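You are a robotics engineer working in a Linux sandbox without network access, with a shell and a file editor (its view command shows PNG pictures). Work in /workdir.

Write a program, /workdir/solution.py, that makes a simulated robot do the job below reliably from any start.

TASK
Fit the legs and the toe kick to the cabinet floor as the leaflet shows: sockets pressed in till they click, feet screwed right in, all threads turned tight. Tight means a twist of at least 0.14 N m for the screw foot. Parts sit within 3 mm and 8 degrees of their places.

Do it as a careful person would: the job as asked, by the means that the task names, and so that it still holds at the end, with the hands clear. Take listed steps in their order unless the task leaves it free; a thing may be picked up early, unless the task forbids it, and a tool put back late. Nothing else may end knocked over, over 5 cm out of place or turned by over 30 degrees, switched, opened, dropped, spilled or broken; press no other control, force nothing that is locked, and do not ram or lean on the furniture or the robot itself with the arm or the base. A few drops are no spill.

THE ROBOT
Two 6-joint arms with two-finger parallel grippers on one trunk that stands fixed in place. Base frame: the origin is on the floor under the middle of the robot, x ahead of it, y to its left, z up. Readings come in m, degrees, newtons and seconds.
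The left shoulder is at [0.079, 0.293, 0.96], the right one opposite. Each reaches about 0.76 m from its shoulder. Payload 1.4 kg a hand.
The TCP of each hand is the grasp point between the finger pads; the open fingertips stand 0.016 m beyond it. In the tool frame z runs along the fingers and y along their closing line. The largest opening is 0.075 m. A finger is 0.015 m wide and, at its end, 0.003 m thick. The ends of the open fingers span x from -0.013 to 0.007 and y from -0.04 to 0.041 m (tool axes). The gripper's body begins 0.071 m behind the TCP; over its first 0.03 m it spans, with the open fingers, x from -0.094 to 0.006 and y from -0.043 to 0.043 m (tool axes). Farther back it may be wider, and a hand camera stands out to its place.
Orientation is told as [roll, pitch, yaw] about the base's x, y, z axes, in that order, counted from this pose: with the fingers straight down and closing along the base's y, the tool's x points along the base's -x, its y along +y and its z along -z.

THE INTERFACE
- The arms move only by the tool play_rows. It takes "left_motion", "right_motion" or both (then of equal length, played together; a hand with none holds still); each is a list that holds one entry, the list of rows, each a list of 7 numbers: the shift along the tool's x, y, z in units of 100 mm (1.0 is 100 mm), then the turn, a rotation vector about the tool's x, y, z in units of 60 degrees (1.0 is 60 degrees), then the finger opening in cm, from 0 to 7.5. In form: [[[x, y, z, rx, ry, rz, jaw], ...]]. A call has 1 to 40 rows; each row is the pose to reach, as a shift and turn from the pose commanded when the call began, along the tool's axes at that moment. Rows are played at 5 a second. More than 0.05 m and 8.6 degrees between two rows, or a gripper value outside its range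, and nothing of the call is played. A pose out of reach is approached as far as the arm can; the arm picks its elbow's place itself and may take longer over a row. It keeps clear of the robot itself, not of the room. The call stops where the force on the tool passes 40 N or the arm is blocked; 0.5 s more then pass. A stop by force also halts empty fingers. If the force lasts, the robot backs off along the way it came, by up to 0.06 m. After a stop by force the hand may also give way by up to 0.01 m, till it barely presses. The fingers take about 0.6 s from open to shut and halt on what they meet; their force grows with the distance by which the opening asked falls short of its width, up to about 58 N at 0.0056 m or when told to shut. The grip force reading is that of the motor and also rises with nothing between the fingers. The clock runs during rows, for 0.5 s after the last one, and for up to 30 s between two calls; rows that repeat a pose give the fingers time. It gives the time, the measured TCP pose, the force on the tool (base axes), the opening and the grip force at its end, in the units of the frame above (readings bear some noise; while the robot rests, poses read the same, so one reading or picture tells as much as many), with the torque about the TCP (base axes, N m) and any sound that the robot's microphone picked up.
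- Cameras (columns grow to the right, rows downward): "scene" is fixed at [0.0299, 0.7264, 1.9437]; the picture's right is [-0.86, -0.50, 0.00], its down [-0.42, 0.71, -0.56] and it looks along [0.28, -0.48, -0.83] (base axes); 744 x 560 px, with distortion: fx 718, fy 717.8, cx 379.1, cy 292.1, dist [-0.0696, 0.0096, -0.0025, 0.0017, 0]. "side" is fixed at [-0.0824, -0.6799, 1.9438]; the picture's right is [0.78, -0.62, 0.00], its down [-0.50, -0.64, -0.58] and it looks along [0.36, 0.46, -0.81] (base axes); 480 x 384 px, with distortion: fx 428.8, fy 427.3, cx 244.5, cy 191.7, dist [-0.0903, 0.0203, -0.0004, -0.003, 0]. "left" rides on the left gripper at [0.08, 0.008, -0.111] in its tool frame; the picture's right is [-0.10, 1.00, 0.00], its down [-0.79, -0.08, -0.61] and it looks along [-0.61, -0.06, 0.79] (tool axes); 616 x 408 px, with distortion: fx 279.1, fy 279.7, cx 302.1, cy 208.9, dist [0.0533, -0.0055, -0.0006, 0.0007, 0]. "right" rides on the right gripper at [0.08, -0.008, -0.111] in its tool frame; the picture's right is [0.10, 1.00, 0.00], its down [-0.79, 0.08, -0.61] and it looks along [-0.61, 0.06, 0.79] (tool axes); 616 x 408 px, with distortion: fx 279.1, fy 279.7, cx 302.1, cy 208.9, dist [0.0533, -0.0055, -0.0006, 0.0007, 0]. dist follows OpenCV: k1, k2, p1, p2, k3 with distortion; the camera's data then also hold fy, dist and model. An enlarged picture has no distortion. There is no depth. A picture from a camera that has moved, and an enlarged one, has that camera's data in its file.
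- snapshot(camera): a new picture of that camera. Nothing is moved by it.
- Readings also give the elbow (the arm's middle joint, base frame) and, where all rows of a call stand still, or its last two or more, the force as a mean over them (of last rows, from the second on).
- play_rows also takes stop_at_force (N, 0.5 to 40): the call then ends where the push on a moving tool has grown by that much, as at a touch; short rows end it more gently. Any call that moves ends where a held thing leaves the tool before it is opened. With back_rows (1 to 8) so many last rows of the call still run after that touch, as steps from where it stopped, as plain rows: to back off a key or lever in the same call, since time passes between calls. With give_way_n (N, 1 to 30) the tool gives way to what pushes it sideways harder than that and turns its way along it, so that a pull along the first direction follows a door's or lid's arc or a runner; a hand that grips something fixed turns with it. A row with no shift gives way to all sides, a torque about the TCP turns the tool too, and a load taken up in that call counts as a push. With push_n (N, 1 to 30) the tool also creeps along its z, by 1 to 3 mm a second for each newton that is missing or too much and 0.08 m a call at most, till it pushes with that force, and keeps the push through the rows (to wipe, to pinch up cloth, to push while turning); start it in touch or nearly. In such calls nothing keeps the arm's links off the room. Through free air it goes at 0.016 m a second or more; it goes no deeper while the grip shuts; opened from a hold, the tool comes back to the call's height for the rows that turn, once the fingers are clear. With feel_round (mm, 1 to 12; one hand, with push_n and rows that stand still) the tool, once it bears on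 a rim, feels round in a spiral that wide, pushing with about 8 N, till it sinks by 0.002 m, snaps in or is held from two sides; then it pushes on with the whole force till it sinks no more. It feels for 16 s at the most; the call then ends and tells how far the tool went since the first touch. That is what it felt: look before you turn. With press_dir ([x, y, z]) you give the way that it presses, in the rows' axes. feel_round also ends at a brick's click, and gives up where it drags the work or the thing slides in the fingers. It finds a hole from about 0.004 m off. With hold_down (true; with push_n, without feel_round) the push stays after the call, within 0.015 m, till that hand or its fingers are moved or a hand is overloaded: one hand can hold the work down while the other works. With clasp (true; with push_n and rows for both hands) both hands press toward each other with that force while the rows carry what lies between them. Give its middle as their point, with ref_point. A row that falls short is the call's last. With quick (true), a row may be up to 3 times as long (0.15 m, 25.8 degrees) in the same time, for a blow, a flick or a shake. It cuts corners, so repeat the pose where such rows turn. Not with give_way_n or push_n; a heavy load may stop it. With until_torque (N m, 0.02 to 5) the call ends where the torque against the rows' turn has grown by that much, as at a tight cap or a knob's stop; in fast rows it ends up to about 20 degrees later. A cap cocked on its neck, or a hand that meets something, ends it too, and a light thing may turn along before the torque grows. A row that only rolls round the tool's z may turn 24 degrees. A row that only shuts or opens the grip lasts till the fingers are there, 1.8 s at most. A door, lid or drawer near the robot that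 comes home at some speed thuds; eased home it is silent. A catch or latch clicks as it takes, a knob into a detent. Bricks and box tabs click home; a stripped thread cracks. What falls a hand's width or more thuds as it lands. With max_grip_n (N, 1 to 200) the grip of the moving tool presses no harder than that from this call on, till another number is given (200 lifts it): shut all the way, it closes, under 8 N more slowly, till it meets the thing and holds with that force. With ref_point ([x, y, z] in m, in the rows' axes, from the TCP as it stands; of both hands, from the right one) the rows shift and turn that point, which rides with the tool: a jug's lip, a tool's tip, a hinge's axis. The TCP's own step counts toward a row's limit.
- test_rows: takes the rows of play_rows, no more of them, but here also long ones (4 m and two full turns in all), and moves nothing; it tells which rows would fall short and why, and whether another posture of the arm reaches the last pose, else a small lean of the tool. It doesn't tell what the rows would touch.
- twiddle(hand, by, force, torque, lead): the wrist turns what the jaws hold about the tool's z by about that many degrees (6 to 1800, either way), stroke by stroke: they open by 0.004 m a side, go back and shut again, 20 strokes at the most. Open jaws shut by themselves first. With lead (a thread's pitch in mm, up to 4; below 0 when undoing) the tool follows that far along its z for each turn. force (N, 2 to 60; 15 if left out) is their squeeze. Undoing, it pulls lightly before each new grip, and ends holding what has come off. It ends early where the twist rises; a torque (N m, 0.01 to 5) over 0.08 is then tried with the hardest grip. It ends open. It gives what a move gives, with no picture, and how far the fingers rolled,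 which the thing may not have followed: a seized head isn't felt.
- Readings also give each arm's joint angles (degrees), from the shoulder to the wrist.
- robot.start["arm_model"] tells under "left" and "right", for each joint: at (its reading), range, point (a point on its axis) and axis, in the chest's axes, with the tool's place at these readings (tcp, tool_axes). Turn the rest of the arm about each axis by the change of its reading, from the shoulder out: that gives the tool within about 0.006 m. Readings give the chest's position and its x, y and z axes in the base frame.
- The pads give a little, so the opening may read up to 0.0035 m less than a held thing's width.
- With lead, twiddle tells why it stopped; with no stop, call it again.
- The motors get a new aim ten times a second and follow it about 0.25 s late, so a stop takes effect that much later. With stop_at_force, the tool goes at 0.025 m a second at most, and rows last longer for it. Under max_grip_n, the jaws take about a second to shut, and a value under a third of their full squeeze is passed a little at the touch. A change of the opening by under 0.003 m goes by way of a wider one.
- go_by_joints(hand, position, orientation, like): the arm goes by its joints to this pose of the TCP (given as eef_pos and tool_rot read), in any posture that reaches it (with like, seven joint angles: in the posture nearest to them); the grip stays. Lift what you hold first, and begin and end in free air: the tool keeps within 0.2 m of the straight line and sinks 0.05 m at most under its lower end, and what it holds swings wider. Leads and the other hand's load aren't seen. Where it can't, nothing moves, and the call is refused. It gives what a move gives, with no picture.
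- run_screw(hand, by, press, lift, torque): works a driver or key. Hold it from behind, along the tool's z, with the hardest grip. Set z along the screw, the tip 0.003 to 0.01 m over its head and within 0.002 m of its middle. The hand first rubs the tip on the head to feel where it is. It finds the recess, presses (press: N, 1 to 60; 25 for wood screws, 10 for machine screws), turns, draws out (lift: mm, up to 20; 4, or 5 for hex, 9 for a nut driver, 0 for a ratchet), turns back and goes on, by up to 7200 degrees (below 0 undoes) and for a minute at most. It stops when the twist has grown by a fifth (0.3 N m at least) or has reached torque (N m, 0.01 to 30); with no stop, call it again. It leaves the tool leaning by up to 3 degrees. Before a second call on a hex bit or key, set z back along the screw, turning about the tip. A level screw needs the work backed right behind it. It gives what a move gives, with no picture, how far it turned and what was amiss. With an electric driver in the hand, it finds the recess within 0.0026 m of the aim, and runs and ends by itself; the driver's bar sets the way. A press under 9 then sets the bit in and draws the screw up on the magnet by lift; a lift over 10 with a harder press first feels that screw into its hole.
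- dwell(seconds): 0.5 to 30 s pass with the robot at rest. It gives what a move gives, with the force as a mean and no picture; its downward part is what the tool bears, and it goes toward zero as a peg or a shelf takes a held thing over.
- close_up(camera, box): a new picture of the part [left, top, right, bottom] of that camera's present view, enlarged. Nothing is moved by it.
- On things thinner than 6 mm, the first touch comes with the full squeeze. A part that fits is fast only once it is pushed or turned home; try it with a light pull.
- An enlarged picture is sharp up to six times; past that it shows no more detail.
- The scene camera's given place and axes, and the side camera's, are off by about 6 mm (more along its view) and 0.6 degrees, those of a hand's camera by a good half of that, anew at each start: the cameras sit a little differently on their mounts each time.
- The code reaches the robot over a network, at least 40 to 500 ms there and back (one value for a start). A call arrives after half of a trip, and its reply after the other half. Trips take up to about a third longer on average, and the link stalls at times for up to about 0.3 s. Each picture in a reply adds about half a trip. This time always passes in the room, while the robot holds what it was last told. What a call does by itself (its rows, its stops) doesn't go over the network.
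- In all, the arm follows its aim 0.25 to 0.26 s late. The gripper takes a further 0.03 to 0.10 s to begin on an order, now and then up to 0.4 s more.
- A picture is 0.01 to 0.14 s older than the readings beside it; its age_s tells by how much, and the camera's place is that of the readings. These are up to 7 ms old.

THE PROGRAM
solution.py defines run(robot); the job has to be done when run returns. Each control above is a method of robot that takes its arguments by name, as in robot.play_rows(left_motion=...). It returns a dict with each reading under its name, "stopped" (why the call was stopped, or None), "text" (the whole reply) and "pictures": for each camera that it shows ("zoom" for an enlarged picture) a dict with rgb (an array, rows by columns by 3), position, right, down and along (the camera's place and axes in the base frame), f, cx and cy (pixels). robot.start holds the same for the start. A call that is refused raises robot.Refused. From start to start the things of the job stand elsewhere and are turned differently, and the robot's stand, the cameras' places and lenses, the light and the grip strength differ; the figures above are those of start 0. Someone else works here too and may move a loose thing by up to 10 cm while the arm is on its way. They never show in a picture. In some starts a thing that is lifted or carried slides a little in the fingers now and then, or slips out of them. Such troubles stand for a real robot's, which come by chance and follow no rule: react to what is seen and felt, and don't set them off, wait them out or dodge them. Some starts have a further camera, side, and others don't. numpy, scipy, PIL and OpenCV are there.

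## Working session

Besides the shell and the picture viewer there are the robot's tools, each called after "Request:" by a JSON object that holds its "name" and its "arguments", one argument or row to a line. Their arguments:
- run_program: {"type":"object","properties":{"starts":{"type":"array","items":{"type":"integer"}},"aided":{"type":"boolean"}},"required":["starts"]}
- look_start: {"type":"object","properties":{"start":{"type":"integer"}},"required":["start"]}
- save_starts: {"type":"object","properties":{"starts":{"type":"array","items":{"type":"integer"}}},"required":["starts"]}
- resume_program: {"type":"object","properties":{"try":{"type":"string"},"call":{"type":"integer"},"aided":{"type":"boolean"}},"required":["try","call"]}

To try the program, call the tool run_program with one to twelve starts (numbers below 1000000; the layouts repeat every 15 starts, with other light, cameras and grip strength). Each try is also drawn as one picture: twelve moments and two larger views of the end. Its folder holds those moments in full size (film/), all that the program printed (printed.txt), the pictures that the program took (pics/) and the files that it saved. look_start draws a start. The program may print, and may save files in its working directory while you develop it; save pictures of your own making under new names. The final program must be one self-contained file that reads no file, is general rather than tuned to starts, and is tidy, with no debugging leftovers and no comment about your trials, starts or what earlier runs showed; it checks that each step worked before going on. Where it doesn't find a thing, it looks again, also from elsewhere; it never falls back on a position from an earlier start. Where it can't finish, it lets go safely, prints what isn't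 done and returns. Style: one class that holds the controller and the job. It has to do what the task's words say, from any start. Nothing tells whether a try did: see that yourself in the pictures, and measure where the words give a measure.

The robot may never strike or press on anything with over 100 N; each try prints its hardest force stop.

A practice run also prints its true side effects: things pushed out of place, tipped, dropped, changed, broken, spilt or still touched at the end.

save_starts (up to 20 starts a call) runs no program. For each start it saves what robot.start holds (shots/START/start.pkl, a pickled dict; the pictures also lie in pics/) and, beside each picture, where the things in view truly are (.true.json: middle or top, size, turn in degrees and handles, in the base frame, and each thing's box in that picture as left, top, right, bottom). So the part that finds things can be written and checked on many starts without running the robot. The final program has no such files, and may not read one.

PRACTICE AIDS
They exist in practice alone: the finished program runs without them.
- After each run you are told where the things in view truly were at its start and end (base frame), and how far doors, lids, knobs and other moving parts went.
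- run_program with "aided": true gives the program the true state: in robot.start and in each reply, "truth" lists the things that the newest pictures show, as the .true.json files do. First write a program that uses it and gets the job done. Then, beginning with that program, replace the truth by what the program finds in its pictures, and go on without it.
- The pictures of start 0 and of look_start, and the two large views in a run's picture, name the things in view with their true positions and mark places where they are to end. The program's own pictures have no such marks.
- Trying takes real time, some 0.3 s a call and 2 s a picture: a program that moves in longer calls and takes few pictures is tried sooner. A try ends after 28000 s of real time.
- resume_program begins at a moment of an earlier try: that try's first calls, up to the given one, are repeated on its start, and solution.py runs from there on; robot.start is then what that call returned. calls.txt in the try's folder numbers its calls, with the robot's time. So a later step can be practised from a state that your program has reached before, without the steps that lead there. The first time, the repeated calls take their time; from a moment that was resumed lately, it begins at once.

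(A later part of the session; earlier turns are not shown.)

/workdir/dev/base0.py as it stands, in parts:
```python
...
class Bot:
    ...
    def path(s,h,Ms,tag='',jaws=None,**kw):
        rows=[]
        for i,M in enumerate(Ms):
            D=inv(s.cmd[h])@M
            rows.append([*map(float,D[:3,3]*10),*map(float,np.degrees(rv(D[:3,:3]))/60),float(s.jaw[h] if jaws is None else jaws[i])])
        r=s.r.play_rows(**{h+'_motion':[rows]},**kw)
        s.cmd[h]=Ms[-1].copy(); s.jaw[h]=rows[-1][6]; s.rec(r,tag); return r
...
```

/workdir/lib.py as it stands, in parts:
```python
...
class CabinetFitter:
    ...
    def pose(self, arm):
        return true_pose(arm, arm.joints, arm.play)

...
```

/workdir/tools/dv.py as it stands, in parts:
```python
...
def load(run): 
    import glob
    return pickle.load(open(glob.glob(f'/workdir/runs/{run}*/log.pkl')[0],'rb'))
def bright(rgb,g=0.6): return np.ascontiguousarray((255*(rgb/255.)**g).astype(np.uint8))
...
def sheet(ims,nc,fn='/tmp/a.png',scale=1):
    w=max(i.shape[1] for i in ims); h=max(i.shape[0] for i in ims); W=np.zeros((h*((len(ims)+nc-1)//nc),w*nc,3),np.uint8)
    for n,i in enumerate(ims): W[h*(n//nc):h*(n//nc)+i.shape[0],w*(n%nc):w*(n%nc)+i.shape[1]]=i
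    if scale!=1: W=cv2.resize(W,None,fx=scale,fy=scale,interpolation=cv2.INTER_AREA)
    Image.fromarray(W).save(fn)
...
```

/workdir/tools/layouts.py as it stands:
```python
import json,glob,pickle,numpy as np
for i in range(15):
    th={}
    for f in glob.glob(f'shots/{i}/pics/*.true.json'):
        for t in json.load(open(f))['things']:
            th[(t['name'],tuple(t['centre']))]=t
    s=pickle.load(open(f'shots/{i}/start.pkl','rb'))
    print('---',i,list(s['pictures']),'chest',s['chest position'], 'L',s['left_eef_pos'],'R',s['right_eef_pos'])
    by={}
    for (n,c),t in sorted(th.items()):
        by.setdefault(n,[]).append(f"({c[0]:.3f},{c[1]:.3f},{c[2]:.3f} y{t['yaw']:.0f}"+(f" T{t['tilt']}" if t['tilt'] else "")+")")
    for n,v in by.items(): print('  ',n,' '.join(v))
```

```bash
cd /workdir && cat src/a_geometry.py src/b_camera.py
```

```text
"""Fits the legs and the toe kick to the cabinet floor.

Everything is worked out in the floor's frame: the origin lies on the bench under the middle of the hole
pattern, x points to the floor's back, y to its left and z up. Lengths are in metres, angles in radians.
"""
import itertools
from functools import lru_cache
from types import SimpleNamespace

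import cv2
import numpy as np
from scipy import ndimage
from scipy.optimize import least_squares
from scipy.spatial import ConvexHull
from scipy.spatial.transform import Rotation

MM = 0.001
DEG = np.pi / 180
HANDS = ("left", "right")
BENCH_HEIGHT = 0.74
FLOOR_TOP = 18 * MM
FLOOR_X = (-0.16, 0.12)
FLOOR_Y = (-0.18, 0.18)
LEGS = np.array([(0.075, 0.12), (0.075, -0.12), (-0.075, 0.12), (-0.075, -0.12)])
PEGS = np.array([(x, y) for x in (-19 * MM, 19 * MM) for y in (-19 * MM, 19 * MM)])
HOLES = np.array([(*(leg + peg), FLOOR_TOP) for leg in LEGS for peg in PEGS])
UP = np.array([0.0, 0.0, 1.0])
FINGERS_DOWN = np.diag([-1.0, 1.0, -1.0])
OPEN = 75 * MM


# ---------------------------------------------------------------------------------------------- rigid poses

def rigid(axes=np.eye(3), place=(0.0, 0.0, 0.0)):
    """4 x 4 poses from axes and places; both may be stacks."""
    axes, place = np.asarray(axes, float), np.asarray(place, float)
    pose = np.zeros(np.broadcast_shapes(axes.shape[:-2], place.shape[:-1]) + (4, 4))
    pose[..., :3, :3], pose[..., :3, 3], pose[..., 3, 3] = axes, place, 1.0
    return pose


def shift(x=0.0, y=0.0, z=0.0):
    return rigid(place=(x, y, z))


def about(axis, angle):
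    """Turns about the x (0), y (1) or z (2) axis."""
    angle = np.asarray(angle, float)
    axes = np.zeros(angle.shape + (3, 3))
    i, j = (axis + 1) % 3, (axis + 2) % 3
    axes[..., axis, axis] = 1.0
    axes[..., i, i] = axes[..., j, j] = np.cos(angle)
    axes[..., j, i] = np.sin(angle)
    axes[..., i, j] = -np.sin(angle)
    return axes


def spin(axis, angle):
    return rigid(about(axis, angle))


def level(x, y, z, yaw=0.0):
    return rigid(about(2, yaw), (x, y, z))


def inverse(pose):
    axes = np.swapaxes(pose[..., :3, :3], -1, -2)
    return rigid(axes, -(axes @ pose[..., :3, 3:])[..., 0])


def carry(pose, points):
    return np.asarray(points) @ np.swapaxes(pose[..., :3, :3], -1, -2) + pose[..., None, :3, 3]


def from_twist(twist):
    """The pose with this shift and rotation vector."""
    twist = np.asarray(twist, float)
    return rigid(Rotation.from_rotvec(twist[..., 3:]).as_matrix(), twist[..., :3])


def to_twist(pose):
    return np.concatenate([pose[..., :3, 3], Rotation.from_matrix(pose[..., :3, :3]).as_rotvec()], -1)


def blend(start, end, share):
    """Poses at these shares of the straight way between two poses."""
    return start @ from_twist(np.multiply.outer(share, to_twist(inverse(start) @ end)))


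def heading(pose):
    return np.arctan2(pose[..., 1, 0], pose[..., 0, 0])


def lean(pose):
    return np.arccos(np.clip(pose[..., 2, 2], -1, 1))


def wrap(angle, period=2 * np.pi):
    return (angle + period / 2) % period - period / 2


def unit(vector):
    return vector / np.maximum(np.linalg.norm(vector, axis=-1, keepdims=True), 1e-12)


def apart(a, b):
    """Distance between the origins of two poses."""
    return np.linalg.norm(a[..., :3, 3] - b[..., :3, 3], axis=-1)


def tool_pose(place, yaw=0.0, pitch=0.0):
    """A hand whose fingers close level and lean by pitch towards yaw, with the camera below them."""
    return rigid(about(2, yaw) @ about(1, -np.asarray(pitch)) @ FINGERS_DOWN, place)


# ----------------------------------------------------------------------------------------------- kinematics
# Joints: swivel, shoulder, elbow, wrist pitch, wrist bend, roll.

def arm_links(model, chest):
    """Link lengths and joint limits out of the robot's own description of an arm."""
    point, axis = np.array(model["point"]) + chest, np.array(model["axis"])
    at, limits = np.radians(model["at"]), np.radians(model["range"])
    outward = np.cross(axis[1], UP)
    upper, fore = point[3] - point[1], point[4] - point[3]
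    wrist = point[5] - axis[5] * (axis[5] @ (point[5] - point[4]))
    swivel = np.abs(limits[0]).min()
    return SimpleNamespace(
        base=np.array([*point[0, :2], point[1, 2]]), shoulder=outward @ (point[1] - point[0]),
        upper=np.linalg.norm(upper), fore=np.linalg.norm(fore), wrist=np.linalg.norm(wrist - point[4]),
        crank=np.arctan2(outward @ fore, fore[2]) - at[1] - at[3],
        tcp=np.array(model["tool_axes"]) @ (np.array(model["tcp"]) + chest - wrist),
        limits=np.array([(-swivel, swivel), limits[1], limits[3], limits[4], limits[5] - np.pi / 2, limits[6]]))


def arm_points(links, joints):
    """Places of the elbow, the wrist's pitch axis and the wrist's centre."""
    swivel, shoulder, elbow, pitch = np.moveaxis(joints, -1, 0)[:4]
    out, up, points = links.shoulder, 0.0, []
    for length, angle in ((links.upper, shoulder), (links.fore, shoulder + elbow + links.crank),
                          (links.wrist, shoulder + elbow + pitch)):
        out, up = out + length * np.sin(angle), up + length * np.cos(angle)
        points.append(links.base + np.stack([out * np.cos(swivel), out * np.sin(swivel), up], -1))
    return points


def forward(links, joints):
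    axes = (about(2, joints[..., 0]) @ about(1, joints[..., 1:4].sum(-1))
            @ about(0, joints[..., 4]) @ about(2, joints[..., 5]))
    return rigid(axes, arm_points(links, joints)[2] + axes @ links.tcp)


def backward(links, pose):
    """Joints for a pose, elbow up, and the length by which the arm could still stretch."""
    wrist = pose[..., :3, 3] - pose[..., :3, :3] @ links.tcp - links.base
    swivel = np.arctan2(wrist[..., 1], wrist[..., 0])
    axes = about(2, -swivel) @ pose[..., :3, :3]
    slope = np.arctan2(axes[..., 0, 2], axes[..., 2, 2]) % (2 * np.pi)
    out = np.hypot(wrist[..., 0], wrist[..., 1]) - links.shoulder - links.wrist * np.sin(slope)
    up = wrist[..., 2] - links.wrist * np.cos(slope)
    span = np.hypot(out, up)
    fold = np.arccos(np.clip((span ** 2 - links.upper ** 2 - links.fore ** 2) / (2 * links.upper * links.fore), -1, 1))
    shoulder = np.arctan2(out, up) - np.arctan2(links.fore * np.sin(fold), links.upper + links.fore * np.cos(fold))
    elbow = fold - links.crank
    joints = np.stack([swivel, shoulder, elbow, slope - shoulder - elbow, -np.arcsin(np.clip(axes[..., 1, 2], -1, 1)),
                       np.arctan2(axes[..., 1, 0], axes[..., 1, 1])], -1)
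    return joints, links.upper + links.fore - span


def jacobian(links, joints):
    """Shift and turn of the TCP, in the base's axes, per radian of each joint."""
    step = 1e-5
    here, moved = forward(links, joints), forward(links, joints + step * np.eye(6))
    turn = Rotation.from_matrix(moved[:, :3, :3] @ here[:3, :3].T).as_rotvec()
    return np.hstack([moved[:, :3, 3] - here[:3, 3], turn]).T / step


# What the readings don't tell is held in one vector of errors per arm.
ZEROS, SAG, PLAY, STAND, MOUNT = slice(0, 6), slice(6, 12), slice(12, 18), slice(18, 24), slice(24, 30)
ERROR_SPREAD = np.r_[np.array([0.5, 0.7, 0.7, 4, 3, 4]) * DEG, np.array([0.01, 0.4, 0.4, 0.5, 0.4, 0.01]) * DEG,
                     [0.1 * DEG] * 6, [25 * MM] * 3, [1 * DEG] * 3, [2.5 * MM] * 3, [0.3 * DEG] * 3]


def joint_errors(errors, joints, play=0.0):
    """How far the links stand from what the motors read."""
    shoulder, fore, slope = (joints[..., 1:n].sum(-1) for n in (2, 3, 4))
    none, hand = np.zeros_like(slope), np.sin(slope) * np.cos(joints[..., 4])
    load = np.stack([none, np.sin(shoulder) + 0.7 * np.sin(fore) + 0.2 * hand - 1, np.sin(fore) + 0.3 * hand - 1,
                     hand, np.sin(joints[..., 4]) * np.cos(slope), none], -1)
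    return errors[ZEROS] + errors[SAG] * load + errors[PLAY] * play


def true_stand(arm, errors):
    """From the robot's base frame to the floor's frame, as this arm sees it."""
    return arm.stand @ rigid(place=arm.links.base) @ from_twist(errors[STAND]) @ rigid(place=-arm.links.base)


def true_pose(arm, joints, play=0.0, errors=None):
    errors = arm.errors if errors is None else errors
    return true_stand(arm, errors) @ forward(arm.links, joints + joint_errors(errors, joints, play))


def joints_for(arm, pose):
    """Motor angles that truly put the TCP at a pose, and how much room (radians) the tightest joint has left."""
    links, stretch = backward(arm.links, inverse(true_stand(arm, arm.errors)) @ pose)
    joints = links - joint_errors(arm.errors, links)
    room = np.minimum(joints - arm.links.limits[:, 0], arm.links.limits[:, 1] - joints).min(-1)
    fold = np.minimum(joints[..., 2], links[..., 2]) + arm.links.crank
    return joints, np.minimum(room, np.where(stretch > 0, (fold - 8 * DEG) / 2, stretch * 10 - 4 * DEG))


# -------------------------------------------------------------------------------------------------- pictures

def make_view(picture):
    """A picture with its lens; pose is the camera's as the robot gives it, until it is corrected."""
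    axes = np.array([picture[name] for name in ("right", "down", "along")], float).T
    left, _, right = np.linalg.svd(axes)
    return SimpleNamespace(
        rgb=np.asarray(picture["rgb"]), pose=rigid(left @ right, picture["position"]),
        focal=np.array([picture["f"], picture.get("fy", picture["f"])], float),
        centre=np.array([picture["cx"], picture["cy"]], float),
        dist=np.array(picture["dist"] if picture.get("dist") is not None else np.zeros(5), float),
        size=np.array(picture["rgb"].shape[1::-1]), hand=None, screens=[], slopes=None)


def project(view, points, pose=None):
    """Pixels of points; those behind the camera or beyond the lens's reach land far outside the picture."""
    pose = view.pose if pose is None else pose
    local = (points - pose[:3, 3]) @ pose[:3, :3]
    depth = np.maximum(local[..., 2], 1e-4)
    x, y = local[..., 0] / depth, local[..., 1] / depth
    if view.dist.any():
        k1, k2, p1, p2, k3 = view.dist
        r2 = np.minimum(x * x + y * y, 2.5)
        gain = 1 + r2 * (k1 + r2 * (k2 + r2 * k3))
        x, y = x * gain + 2 * p1 * x * y + p2 * (r2 + 2 * x * x), y * gain + p1 * (r2 + 2 * y * y) + 2 * p2 * x * y
    return np.clip(np.stack([x, y], -1) * view.focal + view.centre, -1e4, 1e4)


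def in_picture(view, pixels, border=2):
    return ((pixels >= border) & (pixels < view.size - 1 - border)).all(-1)


def rays(view, pixels):
    """Directions of pixels in the camera's own axes."""
    lens = np.array([[view.focal[0], 0, view.centre[0]], [0, view.focal[1], view.centre[1]], [0, 0, 1]])
    flat = cv2.undistortPoints(np.asarray(pixels, float).reshape(-1, 1, 2), lens, view.dist)[:, 0]
    return np.c_[flat, np.ones(len(flat))]


def on_plane(pose, directions, height):
    directions = directions @ pose[:3, :3].T
    return pose[:3, 3] + directions * ((height - pose[2, 3]) / np.minimum(directions[:, 2], -1e-6))[:, None]


def sample(image, pixels):
    pixels = np.asarray(pixels, np.float32)
    return cv2.remap(image, pixels[..., 0], pixels[..., 1], cv2.INTER_LINEAR, borderMode=cv2.BORDER_REPLICATE)


def dark_spots(view, width):
    """Centres of small dark ovals on a light ground, up to about width pixels across."""
    grey = view.rgb.astype(np.float32).mean(2)
    size = 2 * int(0.7 * width) + 3
    ground = cv2.morphologyEx(cv2.GaussianBlur(grey, (0, 0), 0.7), cv2.MORPH_CLOSE, np.ones((size, size), np.uint8))
    dark = (ground - grey) / (ground + 1)
    labels, _ = ndimage.label((dark > 0.27) & (ground > 0.3 * np.percentile(grey, 98)))
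    spots = []
    for number, box in enumerate(ndimage.find_objects(labels), 1):
        spot = labels[box] == number
        if max(spot.shape) > 1.3 * width + 2 or spot.sum() < max(3, 0.5 * spot.size, 0.015 * width ** 2):
            continue
        box = tuple(slice(max(side.start - 2, 0), side.stop + 2) for side in box)
        weight = np.clip(dark[box] - 0.1, 0, 0.35)
        rim = np.r_[weight[0], weight[-1], weight[:, 0], weight[:, -1]]
        if rim.max() < 0.12:
            row, column = ndimage.center_of_mass(weight)
            spots.append((box[1].start + column, box[0].start + row))
    return np.array(spots).reshape(-1, 2)


def match_pattern(points):
    """The level pose of the hole pattern among points, with its back facing away from the robot, or None."""
    best, best_score = None, 5.5
    gaps = points[None, :, :2] - points[:, None, :2]
    for first, second in zip(*np.nonzero(np.abs(np.linalg.norm(gaps, axis=2) - 38 * MM) < 3 * MM)):
        for turn, hole in itertools.product((0, np.pi / 2), HOLES):
            pose = level(*points[first, :2], 0, np.arctan2(*gaps[first, second, ::-1]) + turn) @ shift(*-hole[:2])
            for reach in (15 * MM, 7 * MM):
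                distance = np.linalg.norm(carry(pose, HOLES)[:, None, :2] - points[None, :, :2], axis=2)
                near = distance.min(1) < reach
                if near.sum() < 6:
                    break
                model, seen = HOLES[near, :2] @ [1, 1j], points[distance.argmin(1)[near], :2] @ [1, 1j]
                yaw = np.angle(np.vdot(model - model.mean(), seen - seen.mean()))
                middle = seen.mean() - np.exp(1j * yaw) * model.mean()
                pose = level(middle.real, middle.imag, 0, yaw)
            else:
                score = np.clip(1.2 - distance.min(1) / (10 * MM), 0, 1).sum()
                if score > best_score and len(set(np.nonzero(near)[0] // 4)) > 2:
                    best, best_score = pose, score
    if best is not None and best[:2, 0] @ best[:2, 3] < 0:
        best = best @ spin(2, np.pi)
    return best


def pose_from_holes(view, spots, guess, spread, reach):
    """The camera's pose from the holes that lie within reach (pixels) of where a guess puts them.

    Gives the pose, its covariance in the camera's axes and the number of holes, or None.
    """
    pose, fit = guess, None
    for reach in (reach, max(reach / 3, 1.5), 1.2):
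        distance = np.linalg.norm(project(view, HOLES, pose)[:, None] - spots[None], axis=2)
        near = distance.min(1, initial=np.inf) < reach
        if near.sum() < 4:
            return None
        holes, pixels = HOLES[near], spots[distance.argmin(1)[near]]
        fit = least_squares(lambda twist: np.r_[(project(view, holes, guess @ from_twist(twist)) - pixels).ravel() / 0.15,
                                                twist / spread], np.zeros(6), loss="soft_l1", x_scale=spread)
        pose = guess @ from_twist(fit.x)
    return SimpleNamespace(pose=pose, covariance=np.linalg.inv(fit.jac.T @ fit.jac), count=len(holes))


def search_holes(view, spots, tcp):
    """Like pose_from_holes for a hand's camera whose pose may still be off by several degrees about the TCP."""
    directions, guesses = rays(view, spots), []
    for turn in itertools.product(np.arange(-9, 10, 3) * DEG, repeat=3):
        guess = tcp @ from_twist(np.r_[0, 0, 0, turn]) @ inverse(tcp) @ view.pose
        offsets = (HOLES[None, :, :2] - on_plane(guess, directions, FLOOR_TOP)[:, None, :2]).reshape(-1, 2)
        offsets = offsets[np.linalg.norm(offsets, axis=1) < 45 * MM]
        if len(offsets):
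            votes = np.clip(1 - np.linalg.norm(offsets[:, None] - offsets[None], axis=2) / (8 * MM), 0, 1).sum(1)
            guesses.append((votes.max(), shift(*offsets[votes.argmax()]) @ guess))
    guesses.sort(key=lambda entry: -entry[0])
    fits = [pose_from_holes(view, spots, guess, np.r_[[0.03] * 3, [0.1] * 3], 8) for _, guess in guesses[:6]]
    return max((fit for fit in fits if fit and fit.count >= 8), key=lambda fit: fit.count, default=None)
```

```bash
cd /workdir && cat src/j_control.py dev/common.py && cat tools/dv.py
```

```text
class CabinetFitter:
    """The controller of both arms, and the job."""

    def __init__(self, robot):
        self.robot = robot
        self.reading = robot.start
        self.sounds = []
        self.lenses = {name: make_view(picture) for name, picture in robot.start["pictures"].items()}
        self.stands = {name: lens.pose for name, lens in self.lenses.items() if name not in HANDS}
        self.arms = [self.make_arm(hand) for hand in HANDS]

    # ------------------------------------------------------------------------------------------ controller

    def make_arm(self, hand):
        links = arm_links(self.reading["arm_model"][hand], np.array(self.reading["chest position"]))
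        read = self.read_pose(hand)
        joints = backward(links, read)[0]
        return SimpleNamespace(
            name=hand, links=links, stand=shift(z=-BENCH_HEIGHT), errors=np.zeros(30), sightings=[],
            mount=inverse(read) @ self.lenses[hand].pose, joints=joints, aim=joints, play=np.zeros(6), gap=OPEN,
            load=None)

    def read_pose(self, hand):
        axes = Rotation.from_euler("xyz", self.reading[f"{hand}_tool_rot"], degrees=True).as_matrix()
        return rigid(axes @ FINGERS_DOWN, self.reading[f"{hand}_eef_pos"])

    def note_joints(self, arm, joints):
        arm.play = np.clip(arm.play + (joints - arm.joints) / (0.15 * DEG), -1, 1)
        arm.joints = joints

    def call(self, control, **arguments):
        self.reading = getattr(self.robot, control)(**arguments)
        for arm in self.arms:
            self.note_joints(arm, backward(arm.links, self.read_pose(arm.name))[0])
        return self.reading["stopped"]

    def pose(self, arm):
        return true_pose(arm, arm.joints, arm.play)

    def width(self, arm):
        return self.reading[f"{arm.name}_finger_gap"]

    def play(self, arm, path, gaps=None, **options):
        """Plays a path of joint angles, one row each, in as few calls as may be. Tells why it stopped, or None."""
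        path = np.asarray(path)
        gaps = np.broadcast_to(arm.gap if gaps is None else gaps, len(path))
        for first in range(0, len(path), 40):
            part = slice(first, first + 40)
            twists = to_twist(inverse(forward(arm.links, arm.aim)) @ forward(arm.links, path[part]))
            rows = np.c_[twists[:, :3] * 10, twists[:, 3:] / (60 * DEG), np.clip(gaps[part], 0, OPEN) * 100]
            start = arm.aim
            for joints in path[part]:
                moved = joints - start
                arm.play = np.where(np.abs(moved) > 1.5 * DEG, np.sign(moved), arm.play)
                start = np.where(np.abs(moved) > 1.5 * DEG, joints, start)
            arm.joints = np.where(start == arm.aim, arm.joints, start - arm.play * DEG)
            stopped = self.call("play_rows", **{f"{arm.name}_motion": [rows.round(6).tolist()]}, **options)
            arm.aim, arm.gap = (arm.joints if stopped else path[part][-1]), gaps[part][-1]
            if stopped:
                return stopped
        return None

    def rows_along(self, arm, corners, speed=1.0):
        """Joint angles, a row apart, along straight lines in joint space from the present aim through the corners."""
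        corners = np.vstack([arm.aim, corners])
        fine = np.vstack([np.linspace(a, b, 2 + int(np.abs(b - a).max() / DEG))[1:]
                          for a, b in zip(corners, corners[1:])])
        fine = np.vstack([arm.aim, fine])
        poses = forward(arm.links, fine)
        steps = to_twist(inverse(poses[:-1]) @ poses[1:])
        cost = np.maximum(np.linalg.norm(steps[:, :3], axis=1) / (46 * MM), np.linalg.norm(steps[:, 3:], axis=1) / (8 * DEG))
        cost = np.r_[0, np.cumsum(np.maximum(cost, np.abs(np.diff(fine, axis=0)).max(1) / (12 * DEG)) / speed + 1e-9)]
        count = int(np.ceil(cost[-1] + (1.0 if cost[-1] > 1 else 0)))
        pace = np.ones(count)
        pace[[0, -1]] = 0.5
        marks = np.cumsum(pace) / pace.sum() * cost[-1]
        return np.stack([np.interp(marks, cost, column) for column in fine.T], 1)

    def line_to(self, arm, pose):
        """Joint angles along the straight way of the TCP from where it is aimed to a pose."""
        start = true_pose(arm, arm.aim)
        return joints_for(arm, blend(start, pose, np.linspace(0, 1, 2 + int(apart(start, pose) / (10 * MM)))[1:]))[0]

    def move(self, arm, pose, speed=1.0, **options):
        return self.play(arm, self.rows_along(arm, self.line_to(arm, pose), speed), **options)

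    def settle(self, arm, pose, within=0.6 * MM, tries=4):
        """Works off the joints' friction until the TCP stands at a pose; the aim then counts from there."""
        for _ in range(tries):
            here = self.pose(arm)
            miss = to_twist(inverse(here) @ pose)
            if np.linalg.norm(miss[:3]) < within and np.linalg.norm(miss[3:]) < within * 10:
                break
            step = joints_for(arm, pose)[0] - joints_for(arm, here)[0]
            self.play(arm, [arm.aim + step])

    def set_gap(self, arm, gap, force=None):
        options = {} if force is None else {"max_grip_n": force}
        return self.play(arm, [arm.aim], gap, **options)

    # --------------------------------------------------------------------------------------------- cameras

    def camera_pose(self, name):
        if name in self.stands:
            return self.stands[name]
        arm = self.arms[HANDS.index(name)]
        return self.pose(arm) @ arm.mount @ from_twist(arm.errors[MOUNT])

    def photo(self, name, points=None, margin=0.15):
        """A picture with the best known pose of its camera; enlarged about the points where some are given."""
        lens = self.lenses[name]
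        if points is None:
            picture = self.robot.snapshot(camera=name)["pictures"][name]
        else:
            pixels = np.clip(project(lens, points, self.camera_pose(name)), 0, lens.size - 1)
            share = np.clip(((pixels.max(0) - pixels.min(0)) / lens.size).max() * (1 + 2 * margin), 1 / 6, 1)
            half = lens.size * share / 2
            middle = np.clip((pixels.max(0) + pixels.min(0)) / 2, half, lens.size - half)
            box = [int(round(value)) for value in (*(middle - half), *(middle + half))]
            picture = self.robot.close_up(camera=name, box=box)["pictures"]["zoom"]
        view = make_view(picture)
        view.name = name
        if name in HANDS:
            arm = self.arms[HANDS.index(name)]
            self.note_joints(arm, backward(arm.links, view.pose @ inverse(arm.mount))[0])
            view.hand = SimpleNamespace(joints=arm.joints, play=arm.play, gap=self.width(arm))
        view.pose = self.camera_pose(name)
        return view

    def learn(self, arm, view, fit):
        """Adds a measured pose of the hand's camera to what is known of the arm's errors."""
        slack = np.diag(np.r_[[0.35 * MM] * 3, [0.07 * DEG] * 3] ** 2)
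        weight = np.linalg.cholesky(np.linalg.inv(fit.covariance + slack)).T
        arm.sightings.append((view.hand.joints, view.hand.play, inverse(fit.pose), weight))
        joints, play, seen, weights = (np.array(column) for column in zip(*arm.sightings))

        def misses(scaled):
            errors = scaled * ERROR_SPREAD
            cameras = true_pose(arm, joints, play, errors) @ arm.mount @ from_twist(errors[MOUNT])
            return np.r_[(weights @ to_twist(seen @ cameras)[..., None]).ravel(), scaled]

        fit = least_squares(misses, arm.errors / ERROR_SPREAD, loss="soft_l1", f_scale=2.0, max_nfev=12)
        arm.errors = fit.x * ERROR_SPREAD

    def sight_holes(self, arm, view):
        """Corrects a hand camera's view, and the arm's errors, by the floor's holes. Tells whether it saw enough."""
        spots = dark_spots(view, view.focal[0] * 8 * MM / max(view.pose[2, 3] - FLOOR_TOP, 0.1))
        fit = None
        if len(arm.sightings) > 2:
            fit = pose_from_holes(view, spots, view.pose, np.r_[[5 * MM] * 3, [1 * DEG] * 3], view.focal[0] * 1.5 * DEG)
        if len(arm.sightings) < 6 and (fit is None or fit.count < 8) and len(spots) >= 8:
            fit = search_holes(view, spots, self.pose(arm))
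        if fit is None or fit.count < 6:
            return False
        self.learn(arm, view, fit)
        view.pose = fit.pose
        return True

    def park_joints(self, arm):
        side = np.sign(arm.links.base[1])
        return np.array([side * 62, -12, 112, 70, 0, 0]) * DEG

    def find_floor(self):
        """Finds the cabinet floor in the fixed cameras and refers all cameras and arms to it."""
        found = {}
        for name in self.stands:
            view = self.photo(name)
            spots = on_plane(view.pose, rays(view, dark_spots(view, view.focal[0] * 9 * MM)), BENCH_HEIGHT + FLOOR_TOP)
            floor = match_pattern(spots[np.hypot(spots[:, 0], spots[:, 1]) < 0.9])
            if floor is not None:
                found[name] = floor @ shift(z=BENCH_HEIGHT)
        floors = list(found.values())
        floor = blend(floors[0], floors[-1], 0.5)
        for arm in self.arms:
            arm.stand = inverse(floor)
        for name in list(self.stands):
            self.stands[name] = inverse(found.get(name, floor)) @ self.stands[name]
            view = self.photo(name, HOLES, 0.3)
            width = view.focal[0] * 8 * MM / np.linalg.norm(view.pose[:3, 3])
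            fit = pose_from_holes(view, dark_spots(view, width), view.pose, np.r_[[12 * MM] * 3, [1 * DEG] * 3], 2 * width)
            if fit:
                self.stands[name] = fit.pose
            print(name, name in found, fit and fit.count)

    def calibration_poses(self, arm):
        base = carry(arm.stand, [arm.links.base])[0]
        towards = np.arctan2(-base[1], -base[0])
        for turn, pitch, back, height in ((0, 0, 0.06, 0.20), (-65, 0, 0.05, 0.17), (-30, 22, 0.13, 0.19),
                                          (0, 38, 0.16, 0.17), (30, 22, 0.13, 0.19), (65, 0, 0.05, 0.17),
                                          (10, 8, 0.03, 0.15)):
            yaw = towards + turn * DEG
            place = np.array([-back * np.cos(yaw), -back * np.sin(yaw), height])
            inward = np.r_[unit(base[:2] - place[:2]), 0]
            poses = tool_pose(place + np.arange(0, 0.25, 0.01)[:, None] * inward, yaw, pitch * DEG)
            fits = joints_for(arm, poses)[1] > 6 * DEG
            if fits.any():
                yield poses[fits.argmax()]

    def calibrate(self, arm):
        views = []
        for pose in self.calibration_poses(arm):
            rows = self.rows_along(arm, [joints_for(arm, pose)[0]])
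            self.play(arm, [*rows, rows[-1]])
            view = self.photo(arm.name)
            before = view.pose
            if self.sight_holes(arm, view):
                views.append(view)
            print(arm.name, len(views), (to_twist(inverse(before) @ view.pose) * np.r_[[1000] * 3, [1 / DEG] * 3]).round(2))
        return views


import pickle, time
np.set_printoptions(precision=4, suppress=True, linewidth=220)
def mmdeg(t): return (np.asarray(t) * np.r_[[1000] * 3, [1 / DEG] * 3]).round(2)
class Dev(CabinetFitter):
    def __init__(s, robot):
        super().__init__(robot); s.views=[]; s.log=[]; s.t0=time.time()
    def photo(s, name, *a, tag=None, **k):
        v=super().photo(name,*a,**k); v.tag=tag; v.time=s.reading['time_s']
        if v.hand: v.tcp=s.pose(s.arms[HANDS.index(name)])
        s.views.append(v); return v
    def call(s, control, **a):
        r=super().call(control,**a)
        extra=[k for k in s.reading if not k.startswith(('left','right','chest')) and k not in('stopped','text','pictures','time_s','truth','stops so far') and not k.startswith('stopped')]
        if r or extra: print('   !!',s.reading['time_s'],r,{k:s.reading[k] for k in extra})
        return r
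    def dump(s, **more):
        pickle.dump(dict(views=s.views,log=s.log,arms=s.arms,stands=s.stands,truth=s.robot.start.get('truth'),**more),open('log.pkl','wb'))
    def go(s, arm, pose, speed=1.0):
        q,room=joints_for(arm,pose)
        if room<0: print('   no room',room/DEG)
        rows=s.rows_along(arm,[q],speed); return s.play(arm,[*rows,rows[-1]])
    def park(s, arm): s.play(arm, s.rows_along(arm,[s.park_joints(arm)]))
    def setup(s, hands=HANDS):
        for arm in s.arms: s.park(arm)
        s.find_floor()
        for arm in s.arms:
            if arm.name in hands:
                s.calibrate(arm); print(arm.name,'zeros',(arm.errors[ZEROS]/DEG).round(2),'sag',(arm.errors[SAG]/DEG).round(2),'play',(arm.errors[PLAY]/DEG).round(2),'stand',mmdeg(arm.errors[STAND]),'mount',mmdeg(arm.errors[MOUNT]))
                if arm.name!=hands[-1]: s.park(arm)
        print('setup done',s.reading['time_s'],round(time.time()-s.t0))
    def truth(s, name, floor, truth=None):
        """true things in the floor frame"""
        out=[]
        for t in truth or s.robot.start['truth']:
            if t['name']==name: out.append((inverse(floor)@level(*t['centre'],t['yaw']*DEG),t['tilt']))
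        return out
import sys,pickle; sys.path.insert(0,'/workdir')
from lib import *
from PIL import Image
np.set_printoptions(precision=4,suppress=True,linewidth=200)
def mmdeg(t): return (np.asarray(t) * np.r_[[1000] * 3, [1 / DEG] * 3]).round(2)
def load(run): 
    import glob
    return pickle.load(open(glob.glob(f'/workdir/runs/{run}*/log.pkl')[0],'rb'))
def bright(rgb,g=0.6): return np.ascontiguousarray((255*(rgb/255.)**g).astype(np.uint8))
def line(im,v,P,c=(255,0,0),closed=False):
    cv2.polylines(im,[(project(v,np.asarray(P,float))*8).round().astype(np.int32)],closed,c,1,cv2.LINE_AA,3)
def dots(im,px,c=(255,0,0),r=1):
    for p in px: cv2.circle(im,tuple((p*8).round().astype(int)),int(r*8),c,-1,cv2.LINE_AA,3)
def sheet(ims,nc,fn='/tmp/a.png',scale=1):
    w=max(i.shape[1] for i in ims); h=max(i.shape[0] for i in ims); W=np.zeros((h*((len(ims)+nc-1)//nc),w*nc,3),np.uint8)
    for n,i in enumerate(ims): W[h*(n//nc):h*(n//nc)+i.shape[0],w*(n%nc):w*(n%nc)+i.shape[1]]=i
    if scale!=1: W=cv2.resize(W,None,fx=scale,fy=scale,interpolation=cv2.INTER_AREA)
    Image.fromarray(W).save(fn)
def wire(im,v,pose,pts,c=(255,0,0)):
    pts=np.array(pts,float); h=ConvexHull(pts); E={}
    for s,n in zip(h.simplices,h.equations):
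        for a,b in((0,1),(1,2),(0,2)): E.setdefault(tuple(sorted((s[a],s[b]))),[]).append(n[:3])
    for e,n in E.items():
        if n[0]@n[1]<0.999: line(im,v,carry(pose,pts[list(e)]),c)
def boxpts(x,y,z): return np.array(list(itertools.product(x,y,z)))*MM
```

```bash
cd /workdir && cat dev/e3.py && python3 tools/layouts.py | cut -c1-260 && python3 -c "
import sys; sys.path.insert(0,'tools')
from dv import *
L=load('007_start4')
for i,v in enumerate(L['views']): print(i,v.name,v.tag,v.size,v.focal,v.pose[:3,3])
"
```

```text
def run(robot):
    s=Dev(robot); s.setup(); L,R=s.arms
    tk=[t for t in robot.start['truth'] if t['name']=='toe kick'][0]
    floor=level(0.5,-0.07,0.74) if tk['centre'][0]>0.65 else level(0.4,-0.02,0.74)
    def e(): 
        d=R.joints-R.aim; return f"{(d/DEG).round(2)} {np.linalg.norm((jacobian(R.links,R.joints)@d)[:3])*1000:.1f}"
    try:
        rng=np.random.default_rng(0)
        def goal(): return tool_pose(np.r_[rng.uniform(-0.09,0.05),rng.uniform(-0.14,-0.05),0.07],rng.uniform(-10,40)*DEG,rng.uniform(20,35)*DEG)
        s.go(R,goal()); print('hold',e())
        for i in range(4): s.play(R,[R.aim]); print('hold',e())
        s.call('dwell',seconds=3); print('dwell',e())
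        for i in range(3): s.play(R,[R.aim]*5); print('hold5',e())
        for i in range(8):
            s.play(R,[R.aim+0.1*DEG]); print('step+',e())
        for i in range(8):
            s.play(R,[R.aim-0.1*DEG]); print('step-',e())
        for name,amp,n,rep in(('d1',1.5,8,1),('d2',1.0,6,2)):
            for k in range(4):
                s.go(R,goal()); a=R.aim.copy(); e0=e(); sg=np.sign(a-R.joints)
                s.play(R,[a+sg*(-1)**i*amp*DEG*(1-i/n) for i in range(n+1) for _ in range(rep)]); print(name,e0,'->',e())
        # part portraits
        for arm in (R,L):
            side=1 if arm is L else -1; base=carry(arm.stand,[arm.links.base])[0]
            if arm is L: s.park(R)
            for name in ('leg socket','leg tube','screw foot','toe kick clip'):
                c=[(p,t) for p,t in s.truth(name,floor) if p[1,3]*side>0 and t<5 and np.linalg.norm((p[:3,3]-base)[:2])<0.6]
                if not c: continue
                P=min(c,key=lambda a:abs(np.linalg.norm((a[0][:3,3]-base)[:2])-0.47))[0]; az=np.arctan2(*(P[:2,3]-base[:2])[::-1])
                for dy,pitch in((0,0),(-30,25),(30,25)):
                    yaw=az+dy*DEG; h=0.135 if name=='leg tube' else 0.115
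                    b=0.05 if pitch==0 else 0.06
                    g=tool_pose([P[0,3]-b*np.cos(yaw),P[1,3]-b*np.sin(yaw),h],yaw,pitch*DEG)
                    if joints_for(arm,g)[1]<0: continue
                    s.go(arm,shift(z=0.04)@g); s.go(arm,g)
                    v=s.photo(arm.name,P[:3,3]+np.array(list(itertools.product((-.03,.03),(-.03,.03),(-.045,.045) if name=='leg tube' else (-.02,.02)))),0.05,tag=name); v.P=P
                    s.go(arm,shift(z=0.04)@g)
    finally: s.dump()
--- 0 ['scene', 'right', 'left', 'side'] chest [-0.0001, 0.0001, 0.9598] L [0.3497, 0.1846, 0.9591] R [0.2829, -0.4349, 0.9575]
   holder block (0.475,0.290,0.752 y-90)
   leg socket (0.320,0.435,0.758 y139) (0.327,-0.362,0.758 y-79) (0.329,-0.257,0.758 y-100) (0.335,0.223,0.758 y-62)
   leg tube (0.334,0.312,0.785 y158) (0.417,0.432,0.785 y-178) (0.500,0.156,0.775 y9 T88) (0.650,0.239,0.785 y-56)
   screw foot (0.322,-0.464,0.761 y142) (0.422,-0.265,0.767 y-83) (0.433,-0.447,0.761 y-29) (0.629,-0.267,0.761 y-59)
   toe kick (0.638,-0.019,0.796 y-87)
   toe kick clip (0.569,-0.467,0.749 y17) (0.766,-0.366,0.749 y-111)
--- 1 ['scene', 'right', 'left', 'side'] chest [0.0, -0.0, 0.9599] L [0.2958, 0.1556, 0.9799] R [0.2764, -0.4462, 0.9899]
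   holder block (0.425,0.240,0.752 y-90)
   leg socket (0.268,-0.403,0.758 y86) (0.277,-0.309,0.758 y-94) (0.277,0.269,0.758 y-78) (0.285,0.183,0.758 y7)
   leg tube (0.327,0.367,0.785 y7) (0.381,0.374,0.785 y-94) (0.532,0.164,0.785 y-171) (0.574,0.223,0.785 y175)
   screw foot (0.347,-0.503,0.761 y42) (0.389,-0.302,0.767 y-92) (0.430,-0.504,0.761 y-1) (0.603,-0.338,0.761 y154)
   toe kick (0.622,-0.068,0.796 y-91)
   toe kick clip (0.616,-0.446,0.749 y-1) (0.703,-0.497,0.749 y161)
--- 2 ['scene', 'right', 'left', 'side'] chest [-0.0, -0.0, 0.9598] L [0.3158, 0.1153, 0.959] R [0.2368, -0.4893, 1.0093]
   holder block (0.425,0.190,0.752 y-90)
   leg socket (0.238,-0.392,0.758 y20) (0.280,-0.475,0.758 y-90) (0.286,0.134,0.758 y-112) (0.411,0.355,0.758 y67)
   leg tube (0.253,0.206,0.785 y-112) (0.529,0.349,0.785 y47) (0.651,0.087,0.785 y50) (0.682,0.164,0.785 y-117)
   screw foot (0.326,-0.385,0.761 y-137) (0.440,-0.556,0.761 y76) (0.470,-0.475,0.767 y-90) (0.583,-0.512,0.761 y40)
   toe kick (0.611,-0.134,0.796 y-100)
   toe kick clip (0.310,-0.559,0.749 y91) (0.603,-0.398,0.749 y-136)
--- 3 ['scene', 'right', 'left', 'side'] chest [-0.0001, -0.0, 0.96] L [0.3796, 0.2416, 0.9577] R [0.281, -0.4332, 0.956]
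   holder block (0.433,0.262,0.752 y-87)
   leg socket (0.255,0.250,0.758 y41) (0.300,-0.329,0.758 y-124) (0.304,-0.248,0.758 y86) (0.389,0.412,0.758 y126)
   leg tube (0.516,0.421,0.785 y-70) (0.565,0.246,0.757 y120 T89) (0.663,0.142,0.785 y146) (0.688,0.192,0.757 y-117 T90)
   screw foot (0.246,-0.452,0.761 y72) (0.398,-0.264,0.767 y-85) (0.467,-0.454,0.761 y0) (0.488,-0.256,0.767 y-85)
   toe kick (0.579,-0.020,0.796 y-90)
   toe kick clip (0.583,-0.291,0.749 y-165) (0.615,-0.394,0.749 y148)
--- 4 ['scene', 'right', 'left', 'side'] chest [0.0001, -0.0, 0.96] L [0.2933, 0.1593, 0.9905] R [0.2601, -0.4621, 1.0088]
   holder block (0.525,0.240,0.752 y-90)
   leg socket (0.356,0.267,0.758 y-176) (0.357,0.168,0.758 y-116) (0.362,-0.318,0.758 y90) (0.404,-0.513,0.758 y151)
   leg tube (0.441,0.360,0.785 y9) (0.447,0.419,0.785 y-121) (0.528,0.142,0.785 y176) (0.716,0.162,0.785 y109)
   screw foot (0.352,-0.401,0.761 y-168) (0.413,-0.398,0.760 y-91 T60) (0.622,-0.526,0.761 y-90) (0.686,-0.377,0.761 y-28)
   toe kick (0.679,-0.070,0.796 y-90)
   toe kick clip (0.529,-0.516,0.749 y88) (0.747,-0.292,0.749 y-91)
--- 5 ['scene', 'right', 'left', 'side'] chest [-0.0, -0.0001, 0.96] L [0.3472, 0.1906, 0.9589] R [0.2747, -0.4442, 0.9568]
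   holder block (0.425,0.240,0.752 y-90)
   leg socket (0.241,-0.321,0.758 y-59) (0.256,-0.427,0.758 y-90) (0.283,0.309,0.758 y64) (0.285,0.176,0.758 y-63)
   leg tube (0.294,0.396,0.785 y-15) (0.373,0.399,0.785 y103) (0.575,0.170,0.785 y124) (0.641,0.196,0.785 y138)
   screw foot (0.244,-0.509,0.761 y-158) (0.370,-0.320,0.767 y-91) (0.377,-0.512,0.761 y-124) (0.460,-0.321,0.767 y-91)
   toe kick (0.607,-0.115,0.796 y-90)
   toe kick clip (0.534,-0.395,0.749 y5) (0.667,-0.401,0.749 y-166)
--- 6 ['scene', 'right', 'left', 'side'] chest [0.0001, -0.0, 0.9601] L [0.3177, 0.3476, 0.9963] R [0.308, -0.37, 0.9556]
   holder block (0.425,-0.280,0.752 y-90)
   leg socket (0.260,-0.404,0.758 y-168) (0.263,-0.319,0.758 y-127) (0.268,0.432,0.758 y-80) (0.269,0.282,0.758 y-178)
   leg tube (0.339,0.527,0.785 y160) (0.467,0.283,0.791 y-99) (0.547,0.482,0.757 y156 T90) (0.664,0.224,0.785 y-120)
   screw foot (0.485,-0.423,0.761 y87) (0.573,-0.305,0.761 y22) (0.657,0.007,0.761 y-50) (0.658,-0.189,0.761 y137)
   toe kick (0.579,0.030,0.796 y-90)
   toe kick clip (0.559,-0.203,0.749 y76) (0.684,-0.349,0.749 y109)
--- 7 ['scene', 'right', 'left', 'side'] chest [0.0, -0.0, 0.96] L [0.2739, -0.0021, 0.9597] R [0.0839, -0.6485, 0.9567]
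   holder block (0.138,-0.605,0.752 y-135)
   leg socket (-0.007,-0.556,0.758 y106) (0.061,-0.481,0.758 y-138) (0.420,-0.110,0.758 y-81) (0.494,-0.034,0.758 y-34)
   leg tube (0.502,-0.583,0.785 y-59) (0.672,-0.255,0.785 y32) (0.685,-0.070,0.785 y36) (0.797,-0.215,0.785 y32)
   screw foot (0.138,-0.541,0.767 y-135) (0.209,-0.689,0.759 y85 T60) (0.281,-0.640,0.761 y-21) (0.387,-0.666,0.761 y21)
   toe kick (0.468,-0.487,0.796 y-136)
   toe kick clip (0.221,-0.837,0.749 y150) (0.387,-0.816,0.749 y-46)
--- 8 ['scene', 'right', 'left', 'side'] chest [-0.0001, 0.0, 0.9601] L [0.3292, 0.3835, 0.9584] R [0.3108, -0.365, 0.9553]
   holder block (0.475,0.390,0.752 y-90)
   leg socket (0.312,0.427,0.758 y-82) (0.313,-0.192,0.758 y38) (0.314,-0.299,0.758 y-171) (0.320,0.331,0.758 y-113)
   leg tube (0.304,0.512,0.785 y38) (0.421,0.533,0.785 y103) (0.485,0.517,0.785 y-68) (0.666,0.340,0.785 y170)
   screw foot (0.434,-0.357,0.761 y178) (0.435,-0.250,0.767 y-95) (0.572,-0.353,0.761 y37) (0.588,-0.228,0.759 y-125 T60)
   toe kick (0.631,0.078,0.796 y-94)
   toe kick clip (0.702,-0.199,0.749 y-177) (0.709,-0.015,0.749 y179)
--- 9 ['scene', 'right', 'left', 'side'] chest [-0.0001, 0.0001, 0.9602] L [0.3077, 0.1304, 0.9812] R [0.2725, -0.4551, 0.9577]
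   holder block (0.475,-0.380,0.752 y-90)
   leg socket (0.285,-0.293,0.758 y91) (0.315,-0.419,0.758 y-100) (0.346,0.171,0.758 y-106) (0.409,0.390,0.758 y-23)
   leg tube (0.277,0.327,0.785 y-105) (0.325,0.264,0.785 y69) (0.444,0.191,0.791 y-89) (0.567,0.357,0.785 y-14)
   screw foot (0.368,-0.314,0.761 y-155) (0.491,-0.515,0.761 y180) (0.632,-0.376,0.761 y-3) (0.764,-0.487,0.761 y107)
   toe kick (0.645,-0.109,0.796 y-88)
   toe kick clip (0.382,-0.511,0.749 y-54) (0.722,-0.235,0.749 y-171)
--- 10 ['scene', 'right', 'left', 'side'] chest [-0.0002, 0.0001, 0.9602] L [0.2961, 0.1561, 0.9951] R [0.2802, -0.4332, 0.9559]
   holder block (0.375,-0.330,0.752 y-90)
   leg socket (0.227,0.388,0.758 y96) (0.228,-0.382,0.758 y31) (0.233,0.237,0.758 y149) (0.235,-0.253,0.758 y-120)
   leg tube (0.351,0.421,0.785 y176) (0.467,0.415,0.785 y122) (0.492,0.197,0.785 y89) (0.552,0.202,0.785 y56)
   screw foot (0.198,-0.467,0.761 y79) (0.386,-0.463,0.761 y-74) (0.542,-0.443,0.761 y176) (0.667,-0.319,0.761 y-72)
   toe kick (0.534,-0.036,0.796 y-94)
   toe kick clip (0.515,-0.288,0.749 y-140) (0.612,-0.203,0.749 y-40)
--- 11 ['scene', 'right', 'left', 'side'] chest [-0.0, 0.0001, 0.96] L [0.3755, 0.2251, 0.9588] R [0.2773, -0.4396, 0.9589]
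   holder block (0.425,0.290,0.752 y-90)
   leg socket (0.267,-0.344,0.758 y100) (0.272,-0.254,0.758 y-69) (0.275,0.222,0.758 y-68) (0.292,0.378,0.758 y53)
   leg tube (0.291,0.298,0.785 y-147) (0.446,0.439,0.785 y160) (0.582,0.247,0.785 y-141) (0.653,0.213,0.785 y-20)
   screw foot (0.214,-0.462,0.761 y-102) (0.324,-0.478,0.761 y52) (0.578,-0.320,0.761 y-175) (0.710,-0.370,0.761 y105)
   toe kick (0.578,-0.018,0.796 y-88)
   toe kick clip (0.610,-0.455,0.749 y152) (0.661,-0.108,0.749 y-68)
--- 12 ['scene', 'right', 'left', 'side'] chest [-0.0002, -0.0, 0.96] L [0.3544, 0.1752, 0.9592] R [0.2651, -0.4603, 0.9955]
   holder block (0.525,0.190,0.752 y-90)
   leg socket (0.363,-0.462,0.758 y-95) (0.381,0.259,0.758 y51) (0.385,-0.349,0.758 y-101) (0.391,0.168,0.758 y-41)
   leg tube (0.393,0.347,0.785 y83) (0.579,0.334,0.785 y157) (0.686,0.128,0.785 y17) (0.737,0.210,0.785 y7)
   screw foot (0.420,-0.557,0.761 y113) (0.473,-0.360,0.767 y17) (0.564,-0.355,0.767 y-86) (0.741,-0.514,0.761 y45)
   toe kick (0.702,-0.192,0.796 y-107)
   toe kick clip (0.637,-0.547,0.749 y-59) (0.653,-0.451,0.749 y-6)
--- 13 ['scene', 'right', 'left', 'side'] chest [0.0001, 0.0, 0.96] L [0.3403, 0.3089, 0.9581] R [0.2977, -0.4008, 0.9577]
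   holder block (0.393,0.295,0.752 y-90)
   leg socket (0.247,0.235,0.758 y-74) (0.287,-0.383,0.758 y16) (0.289,-0.277,0.758 y150) (0.367,0.441,0.758 y23)
   leg tube (0.424,0.152,0.775 y-180 T89) (0.514,0.388,0.785 y-121) (0.554,0.221,0.785 y66) (0.661,0.299,0.785 y-172)
   screw foot (0.312,-0.473,0.761 y2) (0.388,-0.475,0.761 y-20) (0.653,-0.345,0.761 y26) (0.654,0.026,0.761 y-88)
   toe kick (0.579,-0.020,0.796 y-90)
   toe kick clip (0.649,-0.239,0.749 y84) (0.653,-0.074,0.749 y74)
--- 14 ['scene', 'right', 'left', 'side'] chest [0.0, 0.0, 0.9599] L [0.3184, 0.2322, 0.9589] R [0.2985, -0.3948, 0.9554]
   holder block (0.475,0.290,0.752 y-90)
   leg socket (0.286,-0.439,0.758 y80) (0.301,0.220,0.758 y-178) (0.322,-0.347,0.758 y-104) (0.332,0.303,0.758 y-35)
   leg tube (0.319,0.451,0.785 y83) (0.426,0.436,0.785 y-102) (0.508,0.446,0.785 y126) (0.716,0.262,0.785 y-163)
   screw foot (0.371,-0.463,0.761 y-61) (0.461,-0.468,0.761 y-167) (0.685,-0.214,0.761 y-45) (0.732,-0.444,0.761 y-164)
   toe kick (0.645,0.053,0.796 y-97)
   toe kick clip (0.637,-0.446,0.749 y-146) (0.679,-0.335,0.749 y-107)
0 scene None [744 560] [497.3 497.2] [ 0.3368 -0.7563  1.5977]
1 side None [480 384] [470.6 468.9] [-0.0687  0.6908  1.8902]
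2 scene None [744 564] [1598.9 1598.9] [-0.1496 -0.6948  0.8577]
3 side None [480 384] [1367.6 1367.6] [-0.5698  0.7663  1.1502]
4 left None [616 408] [279.1 279.7] [-0.1971  0.1679  0.3104]
5 left None [616 408] [279.1 279.7] [-0.041   0.1835  0.2854]
6 left None [616 408] [279.1 279.7] [-0.0774  0.2337  0.2621]
7 left None [616 408] [279.1 279.7] [-0.2179  0.1965  0.2097]
8 left None [616 408] [279.1 279.7] [-0.2398  0.052   0.2664]
9 left None [616 408] [279.1 279.7] [-0.1924  0.0221  0.2851]
10 left None [616 408] [279.1 279.7] [-0.1502  0.1085  0.2521]
11 right None [616 408] [279.1 279.7] [-0.1498 -0.0882  0.313 ]
12 right None [616 408] [279.1 279.7] [-0.1179  0.0685  0.2798]
13 right None [616 408] [279.1 279.7] [-0.2499 -0.0003  0.2584]
14 right None [616 408] [279.1 279.7] [-0.2582 -0.1442  0.2056]
15 right None [616 408] [279.1 279.7] [-0.1271 -0.2162  0.2635]
16 right None [616 408] [279.1 279.7] [ 0.004  -0.1397  0.283 ]
17 right None [616 408] [279.1 279.7] [-0.098  -0.0863  0.2465]
18 right leg socket [616 411] [1028.8 1028.8] [-0.213  -0.3784  0.2299]
19 right leg socket [616 411] [976.8 976.8] [-0.1889 -0.2849  0.1842]
20 right leg socket [616 411] [1143.8 1143.8] [-0.2802 -0.4433  0.1812]
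21 right screw foot [616 411] [971.1 971.1] [ 0.0016 -0.3181  0.179 ]
22 right screw foot [616 411] [1066.5 1066.5] [-0.0583 -0.4893  0.1783]
23 right toe kick clip [616 411] [1079.2 1079.2] [-0.0962 -0.3978  0.2237]
24 right toe kick clip [616 411] [950.6 950.6] [-0.0832 -0.3018  0.1836]
25 right toe kick clip [616 411] [1080.3 1080.3] [-0.152  -0.4707  0.1851]
26 left leg socket [616 411] [1010.6 1010.6] [-0.2599  0.2988  0.2301]
27 left leg socket [616 411] [977.3 977.3] [-0.245   0.3871  0.186 ]
28 left leg socket [616 411] [1174.8 1174.8] [-0.3241  0.2269  0.1853]
29 left leg tube [616 411] [764.4 764.4] [-0.0945  0.2576  0.2462]
30 left leg tube [616 411] [679.1 679.1] [-0.0882  0.3499  0.2087]
31 left leg tube [616 411] [754.5 754.5] [-0.149   0.185   0.2053]
```

View /workdir/start0/pics/000_scene.png

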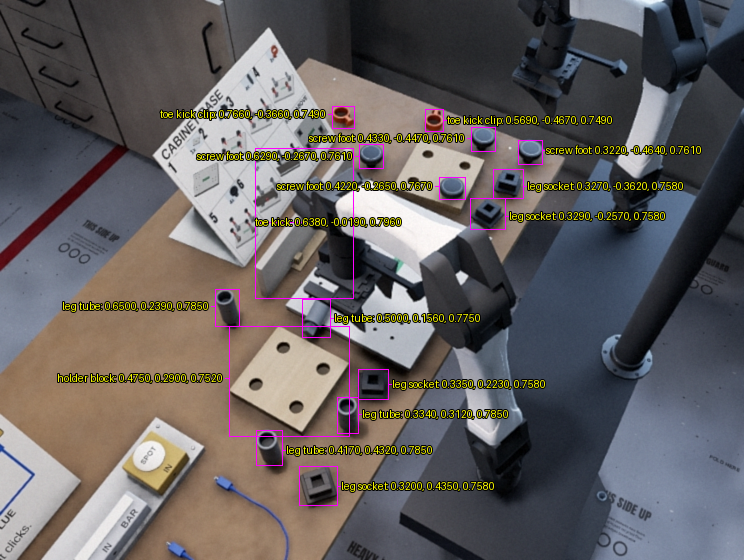

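```bash
cd /workdir && python3 -c "
import sys; sys.path.insert(0,'tools')
from dv import *
L=load('007_start4'); V=L['views']
sheet([bright(V[i].rgb,0.55) for i in (18,19,20,26,27,28)],3)
sheet([bright(V[i].rgb,0.6) for i in (21,22,23,24,25,29,30,31)],3,'/tmp/b.png')
"
```

```text
(no output)
```

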